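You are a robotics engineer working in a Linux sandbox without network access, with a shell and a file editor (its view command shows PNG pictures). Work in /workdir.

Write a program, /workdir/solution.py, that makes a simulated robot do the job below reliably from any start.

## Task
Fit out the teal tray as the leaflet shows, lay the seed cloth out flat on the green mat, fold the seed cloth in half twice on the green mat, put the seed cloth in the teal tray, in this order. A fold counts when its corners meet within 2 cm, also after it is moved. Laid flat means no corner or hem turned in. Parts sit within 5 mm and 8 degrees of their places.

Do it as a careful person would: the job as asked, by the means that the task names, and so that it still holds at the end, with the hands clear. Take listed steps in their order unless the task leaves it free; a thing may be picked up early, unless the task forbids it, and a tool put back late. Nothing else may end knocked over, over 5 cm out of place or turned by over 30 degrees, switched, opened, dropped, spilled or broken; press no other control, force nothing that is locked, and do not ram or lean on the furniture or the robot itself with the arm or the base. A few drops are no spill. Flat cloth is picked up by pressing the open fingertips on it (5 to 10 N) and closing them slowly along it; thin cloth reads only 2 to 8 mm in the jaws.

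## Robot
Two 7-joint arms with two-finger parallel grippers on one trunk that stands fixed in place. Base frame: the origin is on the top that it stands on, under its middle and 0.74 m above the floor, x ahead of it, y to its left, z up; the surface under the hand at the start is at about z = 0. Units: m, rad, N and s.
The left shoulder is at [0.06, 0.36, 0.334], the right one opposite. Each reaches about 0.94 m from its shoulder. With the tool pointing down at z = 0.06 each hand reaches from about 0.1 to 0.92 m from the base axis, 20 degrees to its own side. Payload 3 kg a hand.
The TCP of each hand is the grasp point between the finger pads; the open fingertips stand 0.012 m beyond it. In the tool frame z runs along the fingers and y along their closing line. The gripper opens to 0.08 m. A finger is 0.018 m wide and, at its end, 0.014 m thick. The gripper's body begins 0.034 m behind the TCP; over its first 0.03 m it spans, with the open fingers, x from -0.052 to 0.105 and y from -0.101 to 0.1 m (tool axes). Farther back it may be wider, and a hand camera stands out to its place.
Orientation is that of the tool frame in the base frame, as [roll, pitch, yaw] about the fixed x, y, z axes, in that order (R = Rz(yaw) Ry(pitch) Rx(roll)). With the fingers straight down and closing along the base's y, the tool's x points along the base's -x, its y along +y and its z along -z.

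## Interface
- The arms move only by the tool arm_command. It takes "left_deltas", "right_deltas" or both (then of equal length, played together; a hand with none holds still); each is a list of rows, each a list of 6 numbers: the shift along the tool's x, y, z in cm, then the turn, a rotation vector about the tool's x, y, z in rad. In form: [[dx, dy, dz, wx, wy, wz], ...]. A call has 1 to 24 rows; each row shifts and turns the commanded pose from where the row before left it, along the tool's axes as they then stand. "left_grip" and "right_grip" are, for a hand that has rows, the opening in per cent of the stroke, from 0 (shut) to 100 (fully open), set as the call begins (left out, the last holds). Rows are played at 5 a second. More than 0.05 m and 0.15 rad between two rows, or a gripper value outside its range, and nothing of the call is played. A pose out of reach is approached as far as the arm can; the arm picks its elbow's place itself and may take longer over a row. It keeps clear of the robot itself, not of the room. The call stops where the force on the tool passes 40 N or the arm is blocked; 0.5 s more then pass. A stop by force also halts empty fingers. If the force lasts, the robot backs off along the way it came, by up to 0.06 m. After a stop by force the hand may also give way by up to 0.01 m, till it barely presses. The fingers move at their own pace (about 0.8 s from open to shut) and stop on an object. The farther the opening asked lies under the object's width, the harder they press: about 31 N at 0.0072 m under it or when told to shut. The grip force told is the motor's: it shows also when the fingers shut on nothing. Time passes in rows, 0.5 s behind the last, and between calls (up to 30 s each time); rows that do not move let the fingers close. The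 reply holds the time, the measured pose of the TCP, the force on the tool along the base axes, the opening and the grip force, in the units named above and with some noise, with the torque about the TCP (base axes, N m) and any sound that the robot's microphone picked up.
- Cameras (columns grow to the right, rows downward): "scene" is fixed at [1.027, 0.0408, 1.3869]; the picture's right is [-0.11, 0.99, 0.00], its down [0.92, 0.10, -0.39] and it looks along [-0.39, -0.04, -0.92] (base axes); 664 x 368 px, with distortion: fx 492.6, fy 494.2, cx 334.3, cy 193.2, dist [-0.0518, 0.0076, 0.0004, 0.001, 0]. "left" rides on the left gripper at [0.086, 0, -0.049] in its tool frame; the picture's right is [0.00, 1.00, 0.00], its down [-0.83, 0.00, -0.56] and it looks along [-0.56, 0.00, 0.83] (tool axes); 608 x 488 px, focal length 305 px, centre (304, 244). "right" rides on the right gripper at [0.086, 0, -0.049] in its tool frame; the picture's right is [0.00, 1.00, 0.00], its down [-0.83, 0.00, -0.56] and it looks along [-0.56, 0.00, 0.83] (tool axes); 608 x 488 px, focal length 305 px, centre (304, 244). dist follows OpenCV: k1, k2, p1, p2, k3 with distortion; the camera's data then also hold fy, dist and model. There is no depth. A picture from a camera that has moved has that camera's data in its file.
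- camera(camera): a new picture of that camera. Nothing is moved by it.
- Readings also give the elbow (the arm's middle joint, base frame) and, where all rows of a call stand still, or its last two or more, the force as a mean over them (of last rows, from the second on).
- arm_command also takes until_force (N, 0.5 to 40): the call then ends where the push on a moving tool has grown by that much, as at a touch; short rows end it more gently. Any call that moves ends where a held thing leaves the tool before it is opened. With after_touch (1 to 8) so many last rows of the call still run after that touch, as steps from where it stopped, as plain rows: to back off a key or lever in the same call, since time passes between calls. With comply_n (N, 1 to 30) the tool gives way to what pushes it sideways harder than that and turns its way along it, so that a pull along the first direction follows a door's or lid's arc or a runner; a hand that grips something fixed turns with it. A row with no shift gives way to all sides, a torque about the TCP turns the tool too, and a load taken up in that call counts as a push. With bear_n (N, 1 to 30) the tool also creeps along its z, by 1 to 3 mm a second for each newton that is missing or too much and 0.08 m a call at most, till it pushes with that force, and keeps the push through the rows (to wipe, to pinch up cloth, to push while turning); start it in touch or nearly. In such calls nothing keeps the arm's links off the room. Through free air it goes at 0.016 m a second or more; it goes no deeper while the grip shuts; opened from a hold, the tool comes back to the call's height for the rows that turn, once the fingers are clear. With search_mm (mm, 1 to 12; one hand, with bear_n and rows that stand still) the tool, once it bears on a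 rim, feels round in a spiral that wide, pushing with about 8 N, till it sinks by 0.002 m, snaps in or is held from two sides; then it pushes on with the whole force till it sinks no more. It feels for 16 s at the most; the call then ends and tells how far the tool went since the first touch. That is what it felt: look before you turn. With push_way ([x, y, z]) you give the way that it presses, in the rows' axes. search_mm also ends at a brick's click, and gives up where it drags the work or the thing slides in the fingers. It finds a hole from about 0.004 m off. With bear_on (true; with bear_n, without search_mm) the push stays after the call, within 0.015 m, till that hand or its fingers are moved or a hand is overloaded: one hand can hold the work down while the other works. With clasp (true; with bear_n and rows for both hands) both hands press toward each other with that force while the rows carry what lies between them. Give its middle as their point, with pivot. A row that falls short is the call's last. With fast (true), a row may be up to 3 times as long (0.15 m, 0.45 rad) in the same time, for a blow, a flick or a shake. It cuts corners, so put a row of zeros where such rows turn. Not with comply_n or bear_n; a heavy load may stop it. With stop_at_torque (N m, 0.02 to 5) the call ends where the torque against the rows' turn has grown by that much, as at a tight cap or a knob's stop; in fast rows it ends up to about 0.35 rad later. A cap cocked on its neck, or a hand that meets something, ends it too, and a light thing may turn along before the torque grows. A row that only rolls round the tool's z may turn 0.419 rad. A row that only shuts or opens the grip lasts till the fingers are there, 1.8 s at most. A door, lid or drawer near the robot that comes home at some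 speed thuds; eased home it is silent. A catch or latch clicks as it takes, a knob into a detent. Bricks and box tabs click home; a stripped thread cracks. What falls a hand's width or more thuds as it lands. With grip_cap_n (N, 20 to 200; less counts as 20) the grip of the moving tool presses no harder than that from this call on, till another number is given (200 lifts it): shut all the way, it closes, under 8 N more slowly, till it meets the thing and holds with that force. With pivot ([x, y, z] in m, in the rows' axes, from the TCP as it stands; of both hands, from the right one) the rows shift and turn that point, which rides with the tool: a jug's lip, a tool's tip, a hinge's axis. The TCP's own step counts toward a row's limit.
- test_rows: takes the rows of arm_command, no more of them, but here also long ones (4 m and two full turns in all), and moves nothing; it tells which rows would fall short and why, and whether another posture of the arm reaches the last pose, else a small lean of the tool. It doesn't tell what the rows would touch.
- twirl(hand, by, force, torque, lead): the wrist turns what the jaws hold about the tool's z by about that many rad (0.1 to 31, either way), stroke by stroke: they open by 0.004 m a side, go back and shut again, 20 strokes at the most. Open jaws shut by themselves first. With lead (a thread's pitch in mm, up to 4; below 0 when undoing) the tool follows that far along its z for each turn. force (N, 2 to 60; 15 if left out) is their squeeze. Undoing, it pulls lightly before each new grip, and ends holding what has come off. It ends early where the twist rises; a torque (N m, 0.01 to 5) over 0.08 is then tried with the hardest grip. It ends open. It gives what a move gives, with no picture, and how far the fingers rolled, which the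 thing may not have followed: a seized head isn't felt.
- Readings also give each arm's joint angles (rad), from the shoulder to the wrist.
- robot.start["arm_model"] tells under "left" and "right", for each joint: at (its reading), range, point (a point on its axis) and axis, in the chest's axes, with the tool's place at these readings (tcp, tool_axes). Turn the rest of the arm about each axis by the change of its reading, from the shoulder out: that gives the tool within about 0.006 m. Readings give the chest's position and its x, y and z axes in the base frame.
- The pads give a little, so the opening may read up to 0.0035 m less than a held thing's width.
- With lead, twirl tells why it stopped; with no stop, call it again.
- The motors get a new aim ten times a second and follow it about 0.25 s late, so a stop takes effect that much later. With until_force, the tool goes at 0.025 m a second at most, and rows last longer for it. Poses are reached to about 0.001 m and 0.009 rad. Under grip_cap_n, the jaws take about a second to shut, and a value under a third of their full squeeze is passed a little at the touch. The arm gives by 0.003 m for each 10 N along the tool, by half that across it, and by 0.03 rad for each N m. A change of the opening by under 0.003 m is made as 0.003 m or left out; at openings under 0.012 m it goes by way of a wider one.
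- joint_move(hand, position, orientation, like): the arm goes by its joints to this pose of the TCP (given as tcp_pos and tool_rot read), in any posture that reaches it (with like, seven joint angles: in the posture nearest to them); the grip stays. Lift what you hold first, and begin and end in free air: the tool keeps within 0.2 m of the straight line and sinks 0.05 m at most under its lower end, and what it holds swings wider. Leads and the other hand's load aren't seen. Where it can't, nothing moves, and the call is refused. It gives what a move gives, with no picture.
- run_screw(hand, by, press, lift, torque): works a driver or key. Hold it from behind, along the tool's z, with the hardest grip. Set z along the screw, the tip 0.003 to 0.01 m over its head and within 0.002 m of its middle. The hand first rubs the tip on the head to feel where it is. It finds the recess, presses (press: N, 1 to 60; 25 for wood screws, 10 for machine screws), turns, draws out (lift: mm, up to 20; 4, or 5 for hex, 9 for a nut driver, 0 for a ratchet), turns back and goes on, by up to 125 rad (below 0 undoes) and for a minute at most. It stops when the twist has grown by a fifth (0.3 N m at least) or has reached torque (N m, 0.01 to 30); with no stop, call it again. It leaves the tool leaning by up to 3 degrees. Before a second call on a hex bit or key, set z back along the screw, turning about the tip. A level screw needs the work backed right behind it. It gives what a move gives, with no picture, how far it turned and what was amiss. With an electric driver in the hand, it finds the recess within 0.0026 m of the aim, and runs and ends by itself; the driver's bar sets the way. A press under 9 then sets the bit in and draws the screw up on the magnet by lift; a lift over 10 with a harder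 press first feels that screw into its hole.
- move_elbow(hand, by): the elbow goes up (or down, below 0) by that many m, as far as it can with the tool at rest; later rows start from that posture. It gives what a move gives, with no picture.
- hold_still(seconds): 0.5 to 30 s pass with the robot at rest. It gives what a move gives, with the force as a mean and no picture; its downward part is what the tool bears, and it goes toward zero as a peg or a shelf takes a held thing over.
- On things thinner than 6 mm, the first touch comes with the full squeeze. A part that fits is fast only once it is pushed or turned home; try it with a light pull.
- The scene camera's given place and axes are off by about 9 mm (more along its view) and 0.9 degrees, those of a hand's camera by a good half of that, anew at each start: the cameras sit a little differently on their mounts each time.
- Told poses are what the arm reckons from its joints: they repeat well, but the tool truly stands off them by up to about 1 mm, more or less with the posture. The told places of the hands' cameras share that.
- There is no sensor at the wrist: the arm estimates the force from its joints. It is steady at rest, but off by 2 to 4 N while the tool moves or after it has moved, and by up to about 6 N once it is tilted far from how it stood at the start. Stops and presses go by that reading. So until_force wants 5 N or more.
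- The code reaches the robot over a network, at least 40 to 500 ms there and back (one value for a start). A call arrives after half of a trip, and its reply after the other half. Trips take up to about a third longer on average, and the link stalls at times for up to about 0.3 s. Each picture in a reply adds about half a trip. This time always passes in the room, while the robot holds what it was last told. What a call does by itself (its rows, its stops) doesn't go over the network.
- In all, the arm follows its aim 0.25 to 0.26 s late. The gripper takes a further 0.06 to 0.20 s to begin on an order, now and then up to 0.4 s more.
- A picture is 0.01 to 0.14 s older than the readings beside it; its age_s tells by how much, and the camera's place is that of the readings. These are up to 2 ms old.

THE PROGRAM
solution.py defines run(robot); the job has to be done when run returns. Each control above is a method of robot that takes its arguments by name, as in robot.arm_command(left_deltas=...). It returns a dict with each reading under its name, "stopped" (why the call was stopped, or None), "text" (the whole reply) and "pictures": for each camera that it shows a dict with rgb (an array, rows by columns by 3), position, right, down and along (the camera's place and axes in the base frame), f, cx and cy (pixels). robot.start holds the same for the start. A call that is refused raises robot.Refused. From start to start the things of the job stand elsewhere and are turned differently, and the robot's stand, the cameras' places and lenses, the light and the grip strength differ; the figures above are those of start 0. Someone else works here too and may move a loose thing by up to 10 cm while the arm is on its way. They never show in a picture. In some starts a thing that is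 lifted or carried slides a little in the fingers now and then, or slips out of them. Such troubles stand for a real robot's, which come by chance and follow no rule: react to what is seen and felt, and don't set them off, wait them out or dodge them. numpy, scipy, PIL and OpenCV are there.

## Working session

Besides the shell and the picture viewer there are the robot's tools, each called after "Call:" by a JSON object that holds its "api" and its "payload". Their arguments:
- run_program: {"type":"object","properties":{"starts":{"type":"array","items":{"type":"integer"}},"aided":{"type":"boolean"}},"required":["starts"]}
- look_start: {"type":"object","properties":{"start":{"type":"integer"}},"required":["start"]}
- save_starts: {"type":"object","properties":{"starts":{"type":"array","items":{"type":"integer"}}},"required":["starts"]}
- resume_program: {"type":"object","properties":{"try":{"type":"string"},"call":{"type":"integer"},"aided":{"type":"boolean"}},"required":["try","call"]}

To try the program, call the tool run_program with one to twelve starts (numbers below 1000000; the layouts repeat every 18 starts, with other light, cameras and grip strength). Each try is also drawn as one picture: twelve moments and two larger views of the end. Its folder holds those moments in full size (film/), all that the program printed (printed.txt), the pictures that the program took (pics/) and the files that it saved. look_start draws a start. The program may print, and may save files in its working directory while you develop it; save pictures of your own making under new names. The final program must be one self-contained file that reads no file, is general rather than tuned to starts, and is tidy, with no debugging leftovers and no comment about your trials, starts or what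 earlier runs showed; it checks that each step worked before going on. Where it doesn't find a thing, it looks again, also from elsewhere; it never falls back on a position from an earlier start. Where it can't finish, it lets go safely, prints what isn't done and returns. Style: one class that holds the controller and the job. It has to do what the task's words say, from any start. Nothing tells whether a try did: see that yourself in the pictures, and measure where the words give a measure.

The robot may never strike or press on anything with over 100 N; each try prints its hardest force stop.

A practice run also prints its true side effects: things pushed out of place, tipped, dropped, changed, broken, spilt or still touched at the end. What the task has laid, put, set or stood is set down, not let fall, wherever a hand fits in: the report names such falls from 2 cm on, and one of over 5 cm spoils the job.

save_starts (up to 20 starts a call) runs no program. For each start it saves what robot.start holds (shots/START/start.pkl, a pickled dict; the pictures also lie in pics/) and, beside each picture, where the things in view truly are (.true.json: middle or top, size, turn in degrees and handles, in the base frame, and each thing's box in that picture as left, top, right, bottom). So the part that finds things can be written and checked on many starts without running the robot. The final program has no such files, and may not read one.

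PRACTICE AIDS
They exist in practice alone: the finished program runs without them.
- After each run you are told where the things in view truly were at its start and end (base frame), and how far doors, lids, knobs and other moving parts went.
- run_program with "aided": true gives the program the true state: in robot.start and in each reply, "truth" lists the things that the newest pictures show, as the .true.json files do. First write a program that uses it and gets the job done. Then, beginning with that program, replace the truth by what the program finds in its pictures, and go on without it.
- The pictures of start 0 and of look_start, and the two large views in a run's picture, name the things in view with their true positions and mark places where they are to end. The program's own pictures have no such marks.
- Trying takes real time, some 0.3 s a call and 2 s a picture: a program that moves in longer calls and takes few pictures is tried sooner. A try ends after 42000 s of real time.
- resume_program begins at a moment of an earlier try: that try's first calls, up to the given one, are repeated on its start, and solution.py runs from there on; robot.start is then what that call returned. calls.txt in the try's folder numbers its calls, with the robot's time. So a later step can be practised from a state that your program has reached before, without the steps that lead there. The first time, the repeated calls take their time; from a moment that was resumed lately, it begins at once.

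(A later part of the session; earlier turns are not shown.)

```bash
cd /workdir && cat src/g_cloth.py
```

```text
    # ------------------------------------------------------------ handling the cloth

    def watch_pose(self, hand):
        return camera_pose(self.mat[:2] + [0.0, 0.2 * SIDE[hand]], 0.41, -SIDE[hand] * np.pi / 2, -0.05)

    def rest_pose(self, hand):
        return pose(self.mat[:2] + [-0.05, 0.38 * SIDE[hand]], 0.3, -SIDE[hand] * np.pi / 2)

    def apart(self, hand, p=None):
        """A pose above a low one, and to the hand's own side of it: the way on which two hands pass each other."""
        p = self.aim[hand] if p is None else p
        return pose(p[:2] + [0.0, 0.1 * SIDE[hand]], 0.22, *p[3:]) if p[2] < 0.2 else p

    def see_cloth(self):
        self.move({hand: [self.apart(hand), self.watch_pose(hand)] for hand in HANDS}, opening=STROKE)
        self.views = [self.look(hand) for hand in HANDS]
        self.unwind()
        self.leaflet = locate_leaflet(self.views, self.mat) or self.leaflet
        edge = cloth_outline(self.views, self.mat, self.leaflet)
        if edge is None:
            raise Trouble("the cloth was not found")
        return edge

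    def can_press(self, hand, p, opening):
        on_table = np.abs(p[1] - self.mat[1]) < 0.2 and p[0] < self.mat[0] + 0.2
        return (on_table and in_reach(hand, p) and np.linalg.norm(p[:2] - shoulder(hand)) > STIFF_RANGE
                and self.room_at(p, opening) > 0.003)

    def can_pinch(self, grips):
        """Whether both hands can make their pinches at once."""
        gap = min(gap_between(*(grips[hand].stages[k][0] for hand in HANDS)) for k in (0, -1))
        return gap > 0.015 and all(self.can_press(hand, grip.pose, grip.opening) for hand, grip in grips.items())

    def grips_at(self, hand, edge, tip):
        """The ways in which a hand can pinch a tip of the cloth, each with a cost."""
        grips = []
        for sign in (1, -1):
            near, hem, far = edge[(tip.index + sign * np.array([4, 10, 22])) % len(edge)]
            inward = sign * left_of(unit(far - near))
            width = chord(edge, hem, inward)
            for yaw in heading(far - near) + np.pi * np.arange(-2, 3):
                grips.append((0.0, hem_grip(hem, inward, yaw) if width > 0.03 else
                              plain_grip(hem + inward * width / 2, yaw, edge)))
        for yaw in heading(tip.inward) + np.pi * np.arange(-2, 3):
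            grips.append((0.5 * (tip.angle > 75), plain_grip(tip.point + 0.022 * tip.inward, yaw, edge)))
        return [(cost + sum(0.6 for p in self.misses if np.linalg.norm((p - grip.pose)[:4] * [1, 1, 0, 0.03]) < 0.012), grip)
                for cost, grip in grips if self.can_press(hand, grip.pose, grip.opening)]

    def press(self, poses, force):
        """Bring the fingertips down from just above their poses until they press on the cloth."""
        self.move(poses, step=0.013)
        self.stay(poses, 6, bear_n=force)
        LOG('pressed', self)

    def gather(self, grips):
        """Press the open fingertips on the cloth, close them slowly along it and lift a little."""
        pressing = {hand: grip for hand, grip in grips.items() if not grip.astride}
        for hand in grips.keys() - pressing.keys():
            self.lower(hand, raised(grips[hand].pose, -0.0088), 0.008)
            for _, gap in grips[hand].stages[1:]:
                self.stay([hand], 1, opening=gap)
        if pressing:
            self.press({hand: grip.pose for hand, grip in pressing.items()}, PINCH_FORCE)
        for stage in zip(*(grip.stages[1:] for grip in pressing.values())):
            self.move({hand: pose(p, self.aim[hand][2], *p[3:]) for hand, (p, _) in zip(pressing, stage)}, step=0.0112, rest=1,
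                      bear_n=PINCH_FORCE, **{hand + "_grip": 100 * gap / STROKE for hand, (_, gap) in zip(pressing, stage)})
            jammed = [hand for hand in pressing if np.linalg.norm(self.force(hand)) > 25 or "limit" in (self.state["stopped"] or "")]
            if jammed:
                self.move({hand: raised(self.aim[hand], 0.003) for hand in jammed})
                break
        LOG('pinch', self)
        self.stay(grips, 2, opening=0.0)
        self.move({hand: raised(self.aim[hand], 0.015) for hand in grips}, opening=0.0, rest=1)
        LOG('lifted', self)

    def pinch(self, grips, least=0.0008, tries=1):
        """Pinch the cloth up with one hand or both; returns whether they hold enough of it.

        A hand that has no grip to make is taken out of the way.
        """
        paths = {hand: [self.rest_pose(hand)] * 2 for hand in HANDS}
        paths.update({hand: [self.apart(hand, grip.pose), raised(grip.pose, 0.12)] for hand, grip in grips.items()})
        self.move(paths)
        missed = grips
        for _ in range(tries):
            self.move({hand: raised(grip.pose, 0.025) for hand, grip in missed.items()}, rest=1,
                      **{hand + "_grip": 100 * grip.opening / STROKE for hand, grip in missed.items()})
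            if any(np.linalg.norm((self.aim[hand] - grip.pose)[:2]) > 0.006 for hand, grip in missed.items()):
                NOTE('   NOT THERE')
                break
            self.gather(missed)
            missed = {hand: grip for hand, grip in grips.items() if self.width(hand) < least}
            if not missed:
                return True
        self.misses += [grip.pose for grip in missed.values()]
        self.let_go(grips)
        return False

    def let_go(self, hands, lift=0.1):
        self.stay(hands, 1, opening=0.03)
        self.move({hand: raised(self.aim[hand], lift) for hand in hands}, rest=1)

    def sweep(self, hem, outward):
        """Smooth a hem out to a point: one finger pins the cloth while the opening jaws slide the other over it."""
        options = [(abs(yaw - self.aim[hand][3]) + 8 * np.linalg.norm(hem - self.aim[hand][:2]), hand, stroke_to(hem, outward, yaw))
                   for hand in HANDS for yaw in heading(outward) + np.pi * np.arange(-2.5, 3)]
        options = [(cost, hand, stroke) for cost, hand, stroke in options if all(self.can_press(hand, *stage) for stage in stroke)]
        if not options:
            NOTE('   no sweep', hem, outward)
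            return
        _, hand, stroke = min(options, key=lambda option: option[0])
        start = stroke[0][0]
        self.rise([OTHER[hand]])
        self.move({OTHER[hand]: self.rest_pose(OTHER[hand])})
        self.move({hand: [pose(self.aim[hand], max(self.aim[hand][2], 0.12), *self.aim[hand][3:]), raised(start, 0.1), raised(start, 0.035)]}, opening=0.0)
        self.press({hand: raised(start, 0.009)}, 6)
        for p, opening in stroke[1:]:
            self.move({hand: pose(p, self.aim[hand][2], *p[3:])}, step=0.0135, rest=1, opening=opening, bear_n=6)
        LOG('swept', self, [hand])
        self.move({hand: raised(self.aim[hand], 0.04)}, rest=1)

    def stroke_corners(self, corners, facing):
        """Glide the fingertips out over both corners of a hem, which lays them down if they stand up."""
        facing = hem_of(corners, facing).facing
        strokes = {}
        for hand, corner in zip(HANDS, sorted(end_of(corners, way(facing)), key=lambda corner: -corner[1])):
            aside = SIDE[hand] * np.sign(np.cos(facing)) * left_of(way(facing))
            yaw = wrap(facing + SIDE[hand] * np.pi / 2) - SIDE[hand] * np.pi / 2
            for pitch in (0.0, 0.07, 0.15):
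                end = pose(corner - 0.005 * way(facing) - (GLIDE_OPENING / 2 + 0.011) * aside, GLIDE_HEIGHT + 0.009 * pitch, yaw, pitch)
                start = shifted(raised(end, 0.007), -0.04 * way(facing) - 0.012 * aside)
                if all(in_reach(hand, p) and self.room_at(p, GLIDE_OPENING) > 0.003 for p in (start, end)):
                    strokes[hand] = [self.apart(hand, start), raised(start, 0.1), raised(start, 0.015), start, end]
                    break
        together = len(strokes) == 2 and gap_between(*(strokes[hand][1] for hand in HANDS)) > 0.015
        NOTE('   stroke', list(strokes), together)
        for hands in [HANDS] if together else [[hand] for hand in strokes]:
            self.move({hand: [self.apart(hand)] + (strokes[hand][:3] if hand in hands else [self.rest_pose(hand)] * 3)
                       for hand in HANDS}, opening=GLIDE_OPENING, rest=1)
            self.move({hand: strokes[hand][3:] for hand in hands}, step=0.005, until_force=7)
            LOG('stroked', self)
            self.move({hand: raised(self.aim[hand], 0.1) for hand in hands}, step=0.025)

    # ------------------------------------------------------------ laying the cloth flat

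    def choose_tip(self, edge):
        """The grip for one hand on the tip that sticks out most."""
        options = [(cost - 12 * np.linalg.norm(tip.point - edge.mean(0)) - 4 * tip.point[0] + 0.01 * tip.angle
                    + 0.4 * (way(grip.pose[3]) @ tip.inward < 0) + 0.1 * abs(grip.pose[3] + SIDE[hand] * 2.3)
                    - 6 * SIDE[hand] * self.mat[1], hand, grip)
                   for tip in cloth_tips(edge) for hand in HANDS for cost, grip in self.grips_at(hand, edge, tip)]
        if not options:
            raise Trouble("no part of the cloth can be reached")
        _, hand, grip = min(options, key=lambda option: option[0])
        return {hand: grip}

    def choose_pair(self, edge, held):
        """The grips for both hands on the most promising two tips, or None."""
        pairs = [(pair_worth(edge, a, b, held), a, b) for a, b in combinations(cloth_tips(edge), 2)]
        best, choice = 0.25, None
        for worth, a, b in sorted(pairs, key=lambda pair: -pair[0]):
            for on_left, on_right in ((a, b), (b, a)) if worth > best else ():
                swing = wrap(np.pi / 2 - heading(on_left.point - on_right.point))
                for (cost_l, left), (cost_r, right) in product(self.grips_at("left", edge, on_left),
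                                                               self.grips_at("right", edge, on_right)):
                    askew = abs(left.pose[3] + swing + np.pi / 2) + abs(right.pose[3] + swing - np.pi / 2)
                    score = worth - 0.3 * (cost_l + cost_r) - 0.07 * askew - 0.03 * abs(swing)
                    if score > best and abs(swing) < 2.0 and self.can_pinch({"left": left, "right": right}):
                        best, choice = score, {"left": left, "right": right}
        return choice

    def whole_hem(self, shape):
        """The grips for both hands near the ends of a straight hem of full length, or None."""
        options = []
        for k, order, insets in product(range(4), (1, -1), product((0.02, 0.035, 0.05, 0.065), repeat=2)):
            along, length = unit(shape.sides[k]), shape.lengths[k]
            swing = wrap(np.pi / 2 - heading(order * along))
            askew = np.abs(unit(shape.sides[[k - 1, (k + 1) % 4]]) @ along).sum()
            if abs(length - CLOTH) < 0.018 and shape.dents[k][0] < 0.02 and askew < 0.45 and abs(swing) < 2.0:
                grips = {hand: hem_grip(shape.corners[k] + (length / 2 + order * SIDE[hand] * (length / 2 - inset)) * along,
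                                        left_of(along), -swing - SIDE[hand] * np.pi / 2) for hand, inset in zip(HANDS, insets)}
                options.append((askew + 0.2 * abs(swing) + 5 * sum(insets), grips))
        return next((grips for _, grips in sorted(options, key=lambda option: option[0]) if self.can_pinch(grips)), None)

    def trail(self, hand):
        """Let the cloth hang from one hand, and trail it across the mat; returns where it was let go."""
        side, mat = SIDE[hand], self.mat[:2]
        yaw = -side * 2.6
        self.move({OTHER[hand]: self.rest_pose(OTHER[hand])})
        start, end = mat + [0.18, 0.16 * side], mat + [-0.08, -0.15 * side]
        self.carry({hand: [raised(self.aim[hand], 0.04), pose(mat, 0.3, yaw), leaning(start, 0.43, yaw, 0.25)]}, rest=3)
        self.carry({hand: [pose(end + 0.15 * (start - end), 0.05, yaw), pose(end, 0.028, -side * np.pi)]}, step=0.03)
        self.let_go([hand])
        return [end]

    def spread(self):
        """Let the cloth hang taut between both hands, and draw it on to the mat; returns where it was let go.

        It is drawn in over the table's edge, which keeps the trailing hem from tucking under.
        """
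        left, right = self.aim["left"], self.aim["right"]
        middle, span = (left[:2] + right[:2]) / 2, np.linalg.norm(left[:2] - right[:2])
        start = heading(left - right)
        swing = wrap(np.pi / 2 - start)
        askew = {hand: np.clip(self.aim[hand][3] + swing + SIDE[hand] * np.pi / 2, -1.5, 1.5) for hand in HANDS}

        def line(ahead, z, width, share, lean=0.0):
            return {hand: leaning(self.mat[:2] + [ahead, SIDE[hand] * width / 2], z,
                                  share * askew[hand] - SIDE[hand] * np.pi / 2, lean) for hand in HANDS}

        share = next((k for k in (1.0, 0.7, 0.4) if gap_between(*line(0.0, 0.4, span, k).values()) > 0.03), 0.0)
        top = line(0.03, 0.38, span, share)
        self.carry({hand: [pose(middle + k * (self.mat[:2] + [0.03, 0.0] - middle) + SIDE[hand] * span / 2 * way(start + k * swing),
                                0.03 + 0.35 * k ** 0.7, self.aim[hand][3] + k * (top[hand][3] - self.aim[hand][3]))
                           for k in (0.03, 0.25, 0.5, 0.75, 1.0)] for hand in HANDS})
        LOG('up', self)
        self.carry(line(0.03, 0.38, 1.4 * CLOTH, share), step=0.01, until_force=5)
        LOG('stretched', self)
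        span = min(self.aim["left"][1] - self.aim["right"][1] - 0.005, CLOTH + 0.015)
        ends = product(np.arange(-0.105 if span < CLOTH else -0.045, -0.04, 0.005), (0.0, -0.15, -0.3))
        end, lean = next(((ahead, lean) for ahead, lean in ends
                          if min(map(self.room_at, line(ahead, 0.018, span, share, lean).values())) > 0.008), (-0.04, 0.0))
        self.carry(line(0.25, 0.34, span, share, 0.35), step=0.025, rest=2)
        self.carry({hand: [line(ahead, z, span, share, tilt)[hand]
                           for ahead, z, tilt in ((0.25, 0.24, 0.35), (0.2, 0.17, 0.35), (end + 0.06, 0.045, 0.0))]
                    for hand in HANDS}, step=0.025)
        self.carry(line(end, 0.018, span, share, lean), step=0.015)
        LOG('laid', self)
        held = [self.aim[hand][:2] for hand in HANDS]
        self.let_go(HANDS, 0.13)
        return held

    def smooth(self, edge):
        """Sweep out the rolled hems and corners of an open cloth, as long as that helps; returns its outline after that."""
        tried, areas, stroked = [], [], False
        while True:
            shape = shape_of(edge)
            if not stroked and is_open(shape) and shape.area > 0.94:
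                SHOW(self, edge, {}, 'V[open]')
                for facing in (np.pi, 0.0):
                    self.stroke_corners(hem_crossings(edge), facing)
                edge, stroked = self.see_cloth(), True
                continue
            areas.append(shape.area)
            flaws = [(hem, outward) for hem, outward in flaws_of(shape)
                     if not any(np.linalg.norm(hem - old) < 0.06 and outward @ old_way > 0.9 for old, old_way in tried)]
            in_vain = len(areas) > SWEEPS or (len(areas) > 4 and areas[-1] < areas[-5] + 0.01)
            if in_vain or not flaws or not is_open(shape) or lies_flat(shape):
                return edge
            SHOW(self, edge, {'left': stroke_to(*flaws[0], heading(flaws[0][1]) + np.pi / 2)[-1][0]}, 'sweep')
            tried.append(flaws[0])
            self.sweep(*flaws[0])
            edge = self.see_cloth()

    def square_up(self, edge):
        """Stretch a flat cloth that is out of square along its shorter diagonal; returns its outline after that.

        It is stretched a little too far, since part of the stretch goes back once the cloth is lifted.
        """
        sense = np.sign(skew_of(edge) - BEST_SKEW)
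        for _ in range(3 if abs(skew_of(edge) - BEST_SKEW) > 0.003 else 0):
            excess = sense * (skew_of(edge) - BEST_SKEW) + 0.005
            corners = hem_crossings(edge)
            outward = way(hem_of(corners, np.pi / 2).facing + sense * np.pi / 4)
            poses = {}
            for hand, radius in product(HANDS, np.linspace(0.07, 0.17, 11)):
                p = pose(corners.mean(0) + SIDE[hand] * radius * outward, TIP + 0.01, -SIDE[hand] * np.pi / 2)
                if self.can_press(hand, p, 0.0):
                    poses[hand] = p
            NOTE('   square %.1f' % (1000 * skew_of(edge)), *[np.round(1000 * np.linalg.norm(p[:2] - corners.mean(0))) for p in poses.values()])
            if excess < 0.003 or len(poses) < 2:
                break
            pull = min(0.002 + excess, 0.016)
            self.move({hand: [raised(p, 0.1), raised(p, 0.025)] for hand, p in poses.items()}, opening=0.0, rest=1)
            self.press(poses, 6)
            self.move({hand: shifted(self.aim[hand], SIDE[hand] * pull / 2 * outward) for hand in HANDS}, step=0.002, rest=2, bear_n=6)
            LOG('pulled', self)
            self.move({hand: raised(self.aim[hand], 0.04) for hand in HANDS}, step=0.01)
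            edge = self.see_cloth()
        return edge

    def lay_flat(self):
        """Open the cloth out pass by pass; returns its outline once it lies flat.

        A cloth whose front left corner curls up is turned over, since the folds leave that corner free on top.
        """
        held, areas, turns = [], [], 0
        for passes in range(PASSES):
            edge = self.smooth(self.see_cloth())
            shape = shape_of(edge)
            if lies_flat(shape, np.interp(passes, (8, PASSES), (0.01, 0.018))):
                SHOW(self, edge, {}, 'FLAT %.1f' % (1000 * curl_of(self.views, self.mat, self.leaflet)))
                if curl_of(self.views, self.mat, self.leaflet) < 0.0033 or turns >= 3:
                    edge = self.square_up(edge)
                    shape = shape_of(edge)
                    if lies_flat(shape, 0.018):
                        return edge
                areas, turns = [], turns + 1
            areas.append(shape.area)
            stuck = len(areas) > 7 or (len(areas) > 3 and max(areas[-4:]) < min(0.65, areas[-4] + 0.05))
            grips = self.whole_hem(shape) if shape.area > 0.7 and not stuck and not self.misses else None
            grips = grips or (self.choose_pair(edge, held) if shape.area > 0.19 and not stuck else None)
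            grips = grips or self.choose_tip(edge)
            SHOW(self, edge, {h: g.pose for h, g in grips.items()})
            if not self.pinch(grips):
                continue
            self.misses = []
            try:
                held = self.spread() if len(grips) == 2 else self.trail(*grips)
            except Trouble:
                LOG('slip', self)
                held = self.recover_cloth()
            if len(held) < 2:
                areas = []
        raise Trouble("the cloth would not lie flat")

    def recover_cloth(self):
        """After a slip or a stop, trail the cloth out with a hand that still holds it, or at least set it down on the mat."""
        holding = [hand for hand in HANDS if self.holds(hand) and self.width(hand) < 0.02]
        if holding:
            hand = min(holding, key=self.width)
            self.stay([OTHER[hand]], 1, opening=STROKE)
            with suppress(Trouble):
                return self.trail(hand)
            self.set_down(hand)
        self.let_go(HANDS)
        return []

    # ------------------------------------------------------------ folding the cloth

    def fold_once(self, edge):
        """Lift the cloth by both ends of its middle line till the halves hang together, and draw it on to the mat.

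        Returns whether the hands got hold of it.
        """
        corners = hem_crossings(edge)
        left, right = (hem_of(corners, SIDE[hand] * np.pi / 2).middle for hand in HANDS)
        middle, line = (left + right) / 2, heading(left - right)
        reach = (edge[np.abs(cross(way(line), edge - middle)) < 0.015] - middle) @ way(line)
        middle = middle + (reach.max() + reach.min()) / 2 * way(line)
        span = np.ptp(reach) - 0.04

        def through(*stops):
            return {hand: [leaning(self.mat[:2] + [ahead, SIDE[hand] * span / 2], z, -SIDE[hand] * np.pi / 2, lean)
                           for ahead, z, lean in stops] for hand in HANDS}

        grips = {hand: plain_grip(middle + SIDE[hand] * span / 2 * way(line), line - np.pi * (hand == "left")) for hand in HANDS}
        SHOW(self, edge, {h: g.pose for h, g in grips.items()}, 'fold')
        if not self.can_pinch(grips):
            raise Trouble("the cloth lies out of reach for the first fold")
        if not self.pinch(grips, tries=3):
            return False
        CN(self, 'pinched')
        self.carry({hand: raised(self.aim[hand], 0.06) for hand in HANDS}, step=0.015)
        self.carry(through((0.12, 0.2, 0.0), (0.25, 0.19, 0.3), (0.25, 0.11, 0.3)), step=0.02, rest=2)
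        CN(self, 'up')
        self.carry(through((0.2, 0.075, 0.3), (0.02, 0.035, 0.0), (-0.03, 0.022, 0.0)), step=0.015)
        CN(self, 'laid')
        self.let_go(HANDS)
        return True

    def take_ridge(self, edge):
        """Get hold of the once folded cloth at both ends of its middle line; returns whether that worked.

        The left hand raises the middle of the spine. Both layers then stand up together in a ridge,
        which the right hand takes from its sides, without pressing on the table.
        """
        spine, hems = (hem_of(hem_crossings(edge), facing).middle for facing in (np.pi, 0.0))
        line = heading(hems - spine)
        grip = plain_grip(spine + 0.011 * way(line), line, pitch=0.36)
        for pitch in (0.5, 0.45, 0.4, 0.35):
            astride = pose(spine + 0.122 * way(line), 0.029, line + np.pi, pitch)
            if in_reach("right", astride):
                break
        SHOW(self, edge, {'left': grip.pose, 'right': astride}, 'fold')
        if not (self.can_press("left", grip.pose, grip.opening) and in_reach("right", astride)):
            raise Trouble("the cloth lies out of reach for the second fold")
        if not self.pinch({"left": grip}, tries=3):
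            return False
        self.carry({"left": pose(grip.pose, 0.07, line, 0.5)}, step=0.01, rest=1)
        self.move({"right": [self.apart("right", astride), backed(astride, 0.1), backed(astride, 0.035)]}, opening=RIDGE_OPENING, rest=1)
        self.move({"right": astride}, step=0.012, rest=1)
        HEMV(self, 'astride')
        for gap in closing(RIDGE_OPENING)[1:]:
            self.stay(["right"], 2, opening=gap)
        LOG('lifted', self); HEMV(self, 'pinched')
        if self.width("right") < FOUR_LAYERS:
            self.let_go(["right"])
            self.move({"left": grip.pose}, step=0.015)
            self.let_go(["left"])
            return False
        return True

    def fold_again(self, edge):
        """Lift the folded cloth by its middle line, turn it and draw it on to the mat; returns whether the hands got hold of it."""
        if not self.take_ridge(edge):
            return False
        left, right = self.aim["left"], self.aim["right"]
        middle, span, turn = (left + right)[:2] / 2, np.linalg.norm((left - right)[:3]) - 0.001, left[3] + np.pi / 2

        def both(point, z, yaw=0.0, lean=0.0, lying=0.0):
            poses = {hand: leaning(point + SIDE[hand] * span / 2 * left_of(way(yaw)), z, yaw - SIDE[hand] * np.pi / 2, lean)
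                     + [0, 0, 0, 0, pitch, 0] for hand, pitch in zip(HANDS, (0.38, 0.3))}
            poses["left"][:3] += RIDGE_DEPTH * np.array([-lying, 0.0, 1 - lying])
            return poses

        def through(*stops):
            return {hand: [both(*stop)[hand] for stop in stops] for hand in HANDS}

        def ahead(by):
            return self.mat[:2] + [by, 0.0]

        top = middle + [0.035, -0.5 * middle[1]]
        self.carry(through((middle, 0.065, turn), (middle, 0.13, turn), (top, 0.175, turn)), step=0.014, rest=1)
        NOTE('   J', np.round(self.state['left_joint angles'], 2), np.round(self.state['right_joint angles'], 2))
        self.carry(through(*((top + k * (ahead(0.12) - top), 0.175, (1 - k) * turn) for k in np.linspace(0, 1, 9)[1:])),
                   step=0.02, rest=3)
        FULL(self, 'turned', 'right')
        self.carry(through((ahead(0.275), 0.175, 0.0, 0.3), (ahead(0.275), 0.095, 0.0, 0.3)), step=0.02, rest=2)
        self.carry(through((ahead(0.2), 0.065, 0.0, 0.3, 0.3), (ahead(0.08), 0.035, 0.0, 0.2, 0.8), (ahead(0.03), 0.027, 0.0, 0.15, 1.0)),
                   step=0.015)
        LOG('laid', self); CN(self, 'laid')
        self.let_go(HANDS)
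        return True

    def fold(self, edge):
        """Fold the flat cloth twice, so that its middle ends as the rear left corner; returns its outline."""
        NOTE('   skew %.1f' % (1000 * skew_of(edge)))
        for folds, make in ((1, self.fold_once), (2, self.fold_again)):
            for _ in range(GIVE_UP):
                made = make(edge)
                edge = self.see_cloth()
                CN(self, 'FOLDED' if made else 'MISSED', 0, False)
                if made or not (lies_flat(shape_of(edge), 0.018) or is_folded(edge, 1)):
                    break
            if not is_folded(edge, folds):
                SHOW(self, edge, {}, 'BAD')
                raise Trouble("a fold did not come out square")
        return edge

    # ------------------------------------------------------------ putting the cloth in the tray

    def take_stack(self):
        """Take the folded cloth by its closed corner, which points to the left and the rear."""
        for _ in range(GIVE_UP):
            edge = self.see_cloth()
            corners = hem_crossings(edge)
            corner = corners[np.argmax(corners @ way(2.0))]
            inward = unit(corners.mean(0) - corner)
            grip = plain_grip(corner + 0.02 * inward, heading(inward), edge, opening=WIDE_OPENING)
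            SHOW(self, edge, {'left': grip.pose}, 'take')
            if self.room_at(grip.pose, grip.opening) > 0.003 and self.pinch({"left": grip}, 0.002):
                return
        raise Trouble("the folded cloth could not be picked up")

    def stow(self):
        """Draw the folded cloth over the rim and into the tray, its closed corner first; returns its outline there.

        The hand leans over the cloth, which keeps the layers from rising in a cone and shifting.
        """
        def in_tray(x, y, z, yaw, roll=0.0):
            return beside(self.tray, (x, y), z) + [0, 0, 0, yaw, -0.6, roll]

        for _ in range(GIVE_UP):
            self.see_tray("left")
            self.take_stack()
            CN(self, 'taken')
            self.carry({"left": [raised(self.aim["left"], 0.01), in_tray(0.06, -0.16, 0.054, -1.5)]}, step=0.015, rest=1)
            if self.tray_stayed("left"):
                break
            self.let_go(["left"])
        else:
            raise Trouble("the tray would not stay in its place")
        CN(self, 'near', 0, False)
        self.carry({"left": [in_tray(0.08, -0.07, 0.054, -1.55), in_tray(0.06, -0.022, 0.051, -1.3),
                             in_tray(0.01, 0.021, 0.05, -1.0, -0.05), in_tray(-0.055, 0.062, 0.05, -0.55, -0.15)]}, step=0.015, rest=1)
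        LOG('stowed', self, ['left']); CN(self, 'stowed')
        self.let_go(["left"])
        edge = self.see_cloth_in_tray()
        CN(self, 'END', 0, False); self._views = self._views[-1:] * 2; SHOW(self, edge, {}, 'end', 0.25)
        if edge is None or np.abs((edge - self.tray[:2]) @ turned(self.tray[3])[:2, :2]).max() > TRAY[0] / 2 - 0.008:
            raise Trouble("the cloth does not lie within the tray")
        NOTE('   in tray', is_folded(edge, 2), np.round(1000 * (hem_crossings(edge) - self.tray[:2]) @ turned(self.tray[3])[:2, :2]).tolist())
        return edge

    def see_cloth_in_tray(self):
        """The outline of what lies of the cloth over the tray, or None."""
        self.move({"left": self.aim["left"]}, opening=STROKE)
        self.see_tray("left")
        self.travel("left", camera_pose(beside(self.tray, (0.0, 0.02), 0.0), 0.3, self.tray[3] - np.pi / 2, -0.3))
        return outline_in_tray(self.look("left"), self.tray)

    def unfold(self):
        """Take the cloth by its top layer, wherever it lies, and trail it out on the mat."""
        if any(0.0008 < self.width(hand) < 0.02 for hand in HANDS) and self.recover_cloth():
            return
        for attempt in range(GIVE_UP):
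            edge = self.see_cloth_in_tray()
            if edge is not None and area_of(edge) > 0.012:
                seat = min(SLOTS[1:3], key=lambda slot: abs(slot + 0.026 - cross(way(self.tray[3]), edge.mean(0) - self.tray[:2])))
                hand, place = "left", beside(self.tray, (0.025 - 0.01 * attempt, seat), 0.0)
                grip = plain_grip(place, self.tray[3] - np.pi / 2, opening=HEM_OPENING + 0.012 * attempt)
                grip.pose[2] += TRAY_FLOOR + LATH[2] + 0.006
            else:
                edge = self.see_cloth()
                corner = edge[np.argmax(edge @ way(-np.pi / 4))]
                hand, place = "right", corner + (0.04 + 0.015 * attempt) * unit(edge.mean(0) - corner)
                grip = plain_grip(place, np.pi / 2)
                if not self.can_press(hand, grip.pose, grip.opening):
                    return
            if self.pinch({hand: grip}):
                self.move({hand: raised(self.aim[hand], 0.2)}, step=0.025)
                self.recover_cloth()
                return
```

```bash
cd /workdir && cat src/a_head.py src/e_class.py src/h_job.py
```

```text
"""Fit out the sprouting tray, lay the seed cloth flat, fold it twice and put it in the tray."""
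from contextlib import suppress
from itertools import combinations, product
from types import SimpleNamespace

import cv2
import numpy as np
from scipy.optimize import least_squares
from scipy.spatial.transform import Rotation

HANDS = ("left", "right")
SIDE = {"left": 1.0, "right": -1.0}
OTHER = {"left": "right", "right": "left"}
UP = np.array([0.0, 0.0, 1.0])
ROWS = 24

# The hand, in its tool frame (m).
TIP = 0.012
STROKE = 0.08
CAMERA_MOUNT = np.array([0.086, 0.0, -0.049])
FLIP = np.diag([-1.0, 1.0, -1.0])
HAND_BOXES = (((-0.034, -0.101, -0.12), (0.034, 0.101, -0.034)),
              ((-0.052, -0.025, -0.12), (0.105, 0.025, -0.034)))
# From the shoulder to the wrist: any nearer, and the elbow swings back to the wall.
REACH = (0.35, 0.79)
SAFE_HEIGHT = 0.17
# Nearer to its shoulder than this, an arm is too stiff to press gently on the table.
STIFF_RANGE = 0.425

# The things of the job (m).
CLOTH = 0.313
TRAY = np.array([0.229, 0.229, 0.031])
TRAY_FLOOR = 0.004
SLOTS = (0.078, 0.026, -0.026, -0.078)
POCKET = np.array([-0.1218, 0.0])
POCKET_FLOOR = 0.012
POCKET_THROAT = 0.0295
BOARD = np.array([0.3, 0.2, 0.008])
RIB = np.array([0.008, 0.2, 0.016])
RIBS = (-0.04, 0.1)
HOLDER = np.array([-0.1395, 0.03])
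LATH = np.array([0.218, 0.024, 0.012])
PLATE = np.array([0.002, 0.056, 0.032])
STAKE = np.array([0.002, 0.014, 0.05])
PLATE_HEIGHT = STAKE[2] + PLATE[2] / 2

# How far a lath is pushed lengthwise where the fingers find no room beside it (m).
STAGGER = 0.045
# How hard the fingertips press on cloth that they pinch up (N).
PINCH_FORCE = 8
# A pinch across a hem: how far inside it the inner fingertip stands, and the opening (m).
HEM_DEPTH = 0.034
HEM_OPENING = 0.044
# The opening with which the folded cloth is taken, and what four layers read at least in the jaws.
WIDE_OPENING = 0.07
FOUR_LAYERS = 0.0025
# The opening that straddles the folded cloth's ridge, and how much deeper than the spine that then sits in the jaws.
RIDGE_OPENING = 0.06
RIDGE_DEPTH = 0.008
# How far inside a hem the shut fingers stand as they begin to smooth it out.
SWEEP_DEPTH = 0.085
# The height at which the fingers glide just clear of one layer of cloth, and their opening then.
GLIDE_HEIGHT = 0.0158
GLIDE_OPENING = 0.025
# The skew of the flat cloth that makes up for how its layers shift as the second fold is laid down.
BEST_SKEW = -0.004

STEPS = ("fit out the tray", "lay the cloth flat", "fold the cloth twice", "put the cloth in the tray")
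# How often a thing is tried: a single step, one part of the tray, passes and
# sweeps in laying the cloth flat, and fresh starts with the cloth.
GIVE_UP = 4
PART_TRIES = 14
PASSES = 24
SWEEPS = 6
FRESH_STARTS = 8

# The mat's colour as log(G/R), log(G/B); every picture is balanced to it.
MAT_CHROMA = np.array([0.27, 0.16])


# ---------------------------------------------------------------- geometry

def unit(v):
    v = np.asarray(v, float)
    return v / np.maximum(np.linalg.norm(v, axis=-1, keepdims=True), 1e-12)


def wrap(angle, period=2 * np.pi):
    return (angle + period / 2) % period - period / 2


def ramp(values, low, high):
    return np.clip((values - low) / (high - low), 0, 1)


def heading(v):
    return float(np.arctan2(v[1], v[0]))


def way(angle):
    return np.array([np.cos(angle), np.sin(angle)])


def cross(a, b):
    return a[..., 0] * b[..., 1] - a[..., 1] * b[..., 0]


def at(xy, z):
    xy = np.asarray(xy, float)[..., :2]
    return np.concatenate([xy, np.broadcast_to(z, xy.shape[:-1])[..., None]], -1)


def turned(yaw, pitch=0.0, roll=0.0):
    return Rotation.from_euler("xyz", [roll, pitch, yaw]).as_matrix()


def pose(xy, z, yaw, pitch=0.0, roll=0.0):
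    """A hand's pose: fingers down, the camera behind them as seen along yaw.

    Pitch swings the fingertips ahead and roll swings them to the left. Yaw is not wrapped.
    """
    return np.array([xy[0], xy[1], z, yaw, pitch, roll], float)


def leaning(xy, z, yaw, lean):
    """A pose whose fingertips are swung away from the robot, whatever its yaw."""
    return pose(xy, z, yaw, lean * np.cos(yaw), -lean * np.sin(yaw))


def tool_axes(p):
    return Rotation.from_euler("yxz", [-p[4], p[5], p[3]]).as_matrix() @ FLIP


def raised(p, by):
    return p + [0, 0, by, 0, 0, 0]


def backed(p, by):
    """A pose drawn back along its fingers."""
    return p - [*(by * tool_axes(p)[:, 2]), 0, 0, 0]


def shifted(p, by):
    return p + [by[0], by[1], 0, 0, 0, 0]


def left_of(v):
    return np.array([-v[1], v[0]])


def beside(place, offset, z):
    """The upright place at an offset in a thing's own level axes."""
    return pose(place[:2] + turned(place[3])[:2, :2] @ offset, z, place[3])


def bringing(held, goal):
    """The hand's pose that has a thing at a goal, given the thing's place in the hand's upright axes."""
    p = pose(goal, goal[2], goal[3] - held[3], held[4] - goal[4], goal[5])
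    p[:3] -= tool_axes(p) @ FLIP @ held[:3]
    return p


def camera_pose(xy, z, yaw, pitch=0.0, roll=0.0):
    """The pose that puts a hand's camera at a point."""
    p = pose(xy, z, yaw, pitch, roll)
    p[:3] -= tool_axes(p) @ CAMERA_MOUNT
    return p


def in_steps(paths, step):
    """The hands' paths, cut alike into steps that are short enough for a row."""
    lines = {hand: [path[:1]] for hand, path in paths.items()}
    for leg in range(1, len(next(iter(paths.values())))):
        spans = [path[leg] - path[leg - 1] for path in paths.values()]
        count = max(max(np.linalg.norm(span[:3]) / step, np.linalg.norm(span[3:]) / 0.125, 1) for span in spans)
        for hand, path in paths.items():
            lines[hand].append(np.linspace(path[leg - 1], path[leg], int(np.ceil(count)) + 1)[1:])
    return {hand: np.vstack(line) for hand, line in lines.items()}


def outline(corners, spacing, inset=0.0):
    """Points along a level polygon (anticlockwise), with their tangents and outward normals."""
    points, tangents = [], []
    for a, b in zip(corners, np.roll(corners, -1, 0)):
        length = np.linalg.norm(b - a)
        steps = np.linspace(inset, length - inset, spacing)[:, None]
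        points.append(a + steps * unit(b - a))
        tangents.append(np.tile(unit(b - a), (spacing, 1)))
    tangents = np.vstack(tangents)
    return np.vstack(points), tangents, np.cross(tangents, UP)


def rectangle(centre, yaw, length, width, z=0.0):
    signs = np.array([[-1, -1], [1, -1], [1, 1], [-1, 1]])
    return at(np.asarray(centre)[:2] + (signs * [length / 2, width / 2]) @ turned(yaw)[:2, :2].T, z)


# ---------------------------------------------------------------- room for the hands

def hand_points(p):
    """Points on the hand's body and camera at a pose."""
    local = [np.array(list(product(*(np.linspace(a, b, n) for a, b, n in zip(low, high, counts)))))
             for (low, high), counts in zip(HAND_BOXES, ((3, 9, 3), (7, 3, 3)))]
    return p[:3] + np.vstack(local) @ tool_axes(p).T


def finger_points(p, opening):
    """Points on the ends of the two fingers at a pose."""
    spans = [sign * (opening / 2 + thick) for sign in (-1, 1) for thick in (0.0, 0.007, 0.014)]
    return p[:3] + np.array(list(product((-0.009, 0.0, 0.009), spans, (TIP,)))) @ tool_axes(p).T


def beyond_box(points, place, size):
    """Roughly how far points are beside an upright box."""
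    return (np.abs((points[:, :2] - place[:2]) @ turned(place[3])[:2, :2]) - np.array(size[:2]) / 2).max(1)


def shoulder(hand):
    return np.array([0.06, 0.36 * SIDE[hand]])


def arm_of(hand, p):
    """From the shoulder to the wrist, as seen from above."""
    return p[:2] - 0.3 * tool_axes(p)[:2, 2] - shoulder(hand)


def in_reach(hand, p, margin=0.3):
    """Whether the wrist gets to a pose, and the last joint is in range there."""
    arm = arm_of(hand, p)
    twist = SIDE[hand] * (p[3] - heading(arm))
    return REACH[0] < np.linalg.norm(arm) < REACH[1] and -3.64 + margin < twist < 2.07 - margin


def label_hand(*places):
    """The hand, and its pitch, that reaches a standing label most easily at some places."""
    return min((max(abs(np.linalg.norm(arm_of(hand, pose(p, 0.0, p[3], lean))) - 0.54) for p in places) + 0.1 * abs(lean), hand, lean)
               for hand in HANDS for lean in (-0.2, -0.1, 0.0, 0.1, 0.2))[1:]


def gap_between(left, right):
    """Roughly the least room between the two hands and forearms."""
    hands, arms = [], []
    for hand, p in zip(HANDS, (left, right)):
        hands.append(hand_points(p))
        wrist = p[:3] - 0.31 * tool_axes(p)[:, 2]
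        back = shoulder(hand) - wrist[:2]
        rise = np.interp(np.linalg.norm(back), (0.35, 0.6, 0.8), (1.3, 0.6, 0.15))
        forearm = [wrist + at(unit(back) * d, rise * max(d - 0.09, 0.0)) for d in np.linspace(0, 0.33, 12)]
        housing = wrist + at(0.088 * unit(back) + 0.055 * left_of(unit(back)), 0.0)
        arms.append(np.vstack([np.linspace(p[:3] - 0.13 * tool_axes(p)[:, 2], wrist, 7), forearm, housing]))

    def least(a, b):
        return np.linalg.norm(a[:, None] - b, axis=-1).min()

    return min(least(*hands) - 0.005, least(*arms) - 0.115,
               least(hands[0], arms[1]) - 0.06, least(hands[1], arms[0]) - 0.06)


def tilt(side, yaw, thickness, opening):
    """The roll that has the fingertip on one side so much higher than the other."""
    return np.sign(cross(way(yaw), side)) * thickness / (max(opening, 0.016) + 0.014)


def closing(opening):
    """The openings by which the jaws close slowly."""
    return [*np.linspace(opening, 0.0055, round(opening / 0.009) + 1), 0.0]


def hem_grip(hem, inward, yaw):
    """A pinch across a hem: one fingertip stays on the cloth while the other scrapes the hem up to it."""
    stages = [(pose(hem + (HEM_DEPTH - gap / 2) * inward, TIP + 0.01, yaw), gap) for gap in closing(HEM_OPENING)]
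    return SimpleNamespace(pose=stages[0][0], opening=HEM_OPENING, stages=stages, astride=False)


def plain_grip(point, yaw, edge=None, pitch=0.0, opening=HEM_OPENING):
    """A pinch that gathers the cloth from both sides; it is astride where both fingertips stand beside the cloth."""
    p = pose(point, TIP + 0.01, yaw, pitch)
    astride = edge is not None and not any(encloses(edge, tip) for tip in finger_points(p, opening + 0.006))
    return SimpleNamespace(pose=p, opening=opening, stages=[(p, gap) for gap in closing(opening)], astride=astride)


def stroke_to(hem, outward, yaw):
    """The poses of a stroke out over a hem, each with its opening.

    The inner fingertip stays where it is, and the outer one glides a layer higher.
    """
    return [(pose(hem + (opening / 2 - SWEEP_DEPTH) * outward, TIP + 0.003, yaw, 0.0, tilt(outward, yaw, 0.0026, opening)), opening)
            for opening in np.linspace(0.0, STROKE, 4)]


class Trouble(Exception):
    """A step of the job did not work."""


class SproutingTrayJob:
    """The controller and the job."""

    def __init__(self, robot):
        self.robot = robot
        self.state = robot.start
        self.aim = {hand: np.zeros(6) for hand in HANDS}
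        self.aim = {hand: self.measured(hand) for hand in HANDS}
        self.gains = {hand: np.ones(3, np.float32) for hand in HANDS}
        self.mounts = {hand: np.zeros(6) for hand in HANDS}
        self.mat = self.leaflet = self.tray = self.board = self.label = self.clearance = None
        self.laths = []
        self.views = []
        self.misses = []
        self.done = 0

    # ------------------------------------------------------------ motion

    def measured(self, hand):
        axes = Rotation.from_euler("xyz", self.state[hand + "_tool_rot"]).as_matrix()
        pitch, roll, yaw = Rotation.from_matrix(axes @ FLIP).as_euler("yxz")
        p = self.state[hand + "_tcp_pos"]
        return pose(p, p[2], self.aim[hand][3] + wrap(yaw - self.aim[hand][3]), -pitch, roll)

    def width(self, hand):
        return self.state[hand + "_gripper_width"]

    def force(self, hand):
        return np.array(self.state.get(hand + "_mean force", self.state[hand + "_force"]))

    def move(self, paths, step=0.045, opening=None, rest=0, **options):
        """Move hands together through their poses; returns why they were stopped, if they were.

        Cloth that settles in the jaws stops a call as if it had left them; the move then goes on.
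        """
        if opening is not None:
            options.update({hand + "_grip": float(np.clip(100 * opening / STROKE, 0, 100)) for hand in paths})
        for _ in range(GIVE_UP):
            paths = self.play(in_steps({hand: np.vstack([self.aim[hand], path]) for hand, path in paths.items()}, step), rest, options)
            if "left the tool" not in (self.state["stopped"] or "") or not all(map(self.holds, paths)):
                break
        return self.state["stopped"]

    def play(self, lines, rest, options):
        """Play lines of poses row by row; returns what is left of them after a stop."""
        rows = {hand: [self.row(a, b) for a, b in zip(line, line[1:])] + [[0.0] * 6] * rest for hand, line in lines.items()}
        last = len(next(iter(lines.values()))) - 1
        for first in range(0, last + rest, ROWS):
            self.state = self.robot.arm_command(**{hand + "_deltas": rows[hand][first:first + ROWS] for hand in lines}, **options)
            end, settled = min(first + ROWS, last), rest and first + ROWS > last
            for hand, line in lines.items():
                reached = self.measured(hand)
                astray = np.linalg.norm((reached - line[end])[:3]) > (0.002 if settled else 0.008)
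                self.aim[hand] = reached if astray or self.state["stopped"] or "bear_n" in options else line[end]
            offs = np.max([np.linalg.norm((line - self.aim[hand])[:, :3], axis=1) for hand, line in lines.items()], 0)
            if self.state["stopped"] or offs[end] > 0.03:
                end = min(first + offs[min(first, last):end + 1].argmin() + 1, last)
                break
        return {hand: line[end:] for hand, line in lines.items()}

    @staticmethod
    def row(start, end):
        axes = tool_axes(start)
        turn = Rotation.from_matrix(axes.T @ tool_axes(end)).as_rotvec()
        return [float(v) for v in (*(100 * (end - start)[:3] @ axes), *turn)]

    def holds(self, hand):
        return self.width(hand) > 0.0008

    def carry(self, paths, **options):
        """Move hands that hold something, and go no further if they lose it, are stopped or fall short."""
        stopped = self.move(paths, **options)
        if not all(map(self.holds, paths)):
            raise Trouble("what was held slipped from the fingers")
        short = max(np.linalg.norm((np.atleast_2d(path)[-1] - self.aim[hand])[:3]) for hand, path in paths.items())
        if (stopped or short > 0.02) and "until_force" not in options:
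            raise Trouble(stopped or "a hand could not get to its place")

    def stay(self, hands, rows=1, **options):
        return self.move({hand: self.aim[hand] for hand in hands}, rest=rows - 1, **options)

    def swing(self, hand, p):
        """Take a raised hand to a pose by its joints, which leaves the arm in its plain posture with the elbow in."""
        out = SIDE[hand] * heading(arm_of(hand, p))
        with suppress(self.robot.Refused):
            self.state = self.robot.joint_move(
                hand=hand, position=p[:3].tolist(), like=[-out, 0.0, 0.0, 2.2, 0.0, 1.0, SIDE[hand] * p[3] - out],
                orientation=Rotation.from_matrix(tool_axes(p)).as_euler("xyz").tolist())
            self.aim[hand] = self.measured(hand) if self.state["stopped"] else p

    def unwind(self):
        """Bring raised arms that have wound themselves round at the shoulder or the wrist back to their plain posture."""
        for hand, now in self.aim.items():
            joints = self.state[hand + "_joint angles"]
            wound = (abs(joints[2]) > 0.55 and now[2] > 0.16) or (abs(joints[4]) > 1.6 and now[2] > 0.15)
            for p in (now, pose((0.5, 0.4 * SIDE[hand]), 0.33, now[3])) if wound else ():
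                self.swing(hand, p)
                if abs(self.state[hand + "_joint angles"][4]) < 1.6:
                    break

    def look(self, hand):
        return self.corrected(make_view(self.robot.camera(camera=hand)["pictures"][hand], hand, self.width(hand)))

    def corrected(self, view):
        view.rgb = np.where(view.rgb.min(-1, keepdims=True) > 250, view.rgb, view.rgb * self.gains[view.hand])
        return remounted(view, self.mounts[view.hand])

    def ribs(self):
        return [] if self.board is None else [(beside(self.board, (x, 0.0), 0.0), RIB) for x in RIBS]

    def boxes(self, skip=None):
        """The rigid things on the table, as places and sizes of boxes that stand on it."""
        boxes = [(lath, (*LATH[:2], lath_ends(lath)[:, 2].max() + LATH[2] / 2)) for lath in self.laths if lath is not skip]
        if self.board is not None:
            boxes += [(self.board, BOARD), (beside(self.board, HOLDER, 0.0), (0.01, 0.022, 0.028))] + self.ribs()
        if self.tray is not None:
            boxes += [(self.tray, (*TRAY[:2], TRAY_FLOOR)), (beside(self.tray, POCKET, 0.0), (0.014, 0.026, 0.034))]
            for sign in (-1, 1):
                boxes += [(beside(self.tray, (0.113 * sign, 0.0), 0.0), (0.004, *TRAY[1:])),
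                          (beside(self.tray, (0.0, 0.113 * sign), 0.0), (TRAY[0], 0.004, TRAY[2]))]
        if self.label is not None and self.label is not skip:
            boxes.append((self.label, (0.01, PLATE[1], self.label[2] + PLATE[2] / 2)))
        return boxes

    def floor_under(self, points, margin, skip):
        """The height of the tallest thing that some points are over, or within a margin of."""
        return max([0.001] + [size[2] for box, size in self.boxes(skip) if beyond_box(points, box, size).min() < margin])

    def room_at(self, p, opening=None, skip=None):
        """The least room between a hand and the rigid things; its fingers count if an opening is given."""
        points = hand_points(p) if opening is None else np.vstack([hand_points(p), finger_points(p, opening)])
        rooms = [points[:, 1].min() - (self.mat[1] - 0.65)]
        if self.leaflet is not None:
            ahead = points[:, :2] @ self.leaflet.normal - self.leaflet.depth + 0.48 * points[:, 2]
            aside = np.abs(points[:, 1] - self.mat[1]) - 0.28
            rooms.append(np.max([0.9 * ahead, aside, points[:, 2] - 0.27], 0).min())
        rooms += [np.maximum(beyond_box(points, place, size), points[:, 2] - size[2]).min() for place, size in self.boxes(skip)]
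        return min(rooms)

    # ------------------------------------------------------------ finding the way about

    def survey(self):
        """Find the mat, and calibrate both cameras on its edges."""
        for x, aside, z in ((0.44, 0.24, 0.40), (0.5, 0.18, 0.45), (0.42, 0.32, 0.45)):
            self.move({hand: camera_pose((x, aside * SIDE[hand]), z, 0.0, -0.3) for hand in HANDS}, opening=STROKE)
            views = [self.look(hand) for hand in HANDS]
            mat = locate_mat(views)
            if mat is not None:
                break
        else:
            raise Trouble("the green mat was not found")
        for ahead, aside, z, yaw in ((0.0, 0.26, 0.27, 1.57), (0.15, 0.2, 0.32, 2.6)):
            self.move({hand: camera_pose(mat[:2] + [ahead, aside * SIDE[hand]], z, -yaw * SIDE[hand], -0.1)
                       for hand in HANDS})
            views += [self.look(hand) for hand in HANDS]
        self.gains, self.mounts, self.mat = calibrate(views, mat)


    # ------------------------------------------------------------ the job

    def handle_cloth(self):
        """Lay the cloth flat, fold it and put it in the tray; what comes out badly is begun afresh."""
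        for attempt in range(1, FRESH_STARTS + 1):
            self.done, self.misses = 1, []
            edge = self.lay_flat()
            allowed = 0.007 + 0.0005 * attempt
            try:
                self.done = 2
                if bluntness(self.fold(edge)) > allowed:
                    raise Trouble("the cloth's corners do not meet")
                self.done = 3
                edge = self.stow()
                if bluntness(edge) > allowed or area_of(edge) < 0.23 * CLOTH ** 2:
                    raise Trouble("the cloth did not stay folded in the tray")
                self.done = 4
                return
            except Trouble as trouble:
                NOTE('TROUBLE', trouble)
                if attempt == FRESH_STARTS:
                    raise
                self.unfold()

    def withdraw(self):
        """Set down whatever a hand still holds, and take both hands clear."""
        holding = [hand for hand in HANDS if self.holds(hand) and self.state[hand + "_grasp_force"] > 2]
        if holding and self.mat is not None:
            hand, other = holding[0], OTHER[holding[0]]
            self.stay([other], 1, opening=STROKE)
            self.move({other: [self.apart(other), self.rest_pose(other)]})
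            self.set_down(hand)
        self.rise(HANDS)
        self.stay(HANDS, 2, opening=STROKE)

    def work(self):
        try:
            self.survey()
            self.fit_laths()
            self.fit_label()
            self.rise(HANDS)
            NOTE('PARTS DONE')
            self.handle_cloth()
        except (Trouble, self.robot.Refused) as trouble:
            print(f"Stopped, because {trouble}. Not done: {'; '.join(STEPS[self.done:])}.")
        self.withdraw()


def run(robot):
    SproutingTrayJob(robot).work()
```

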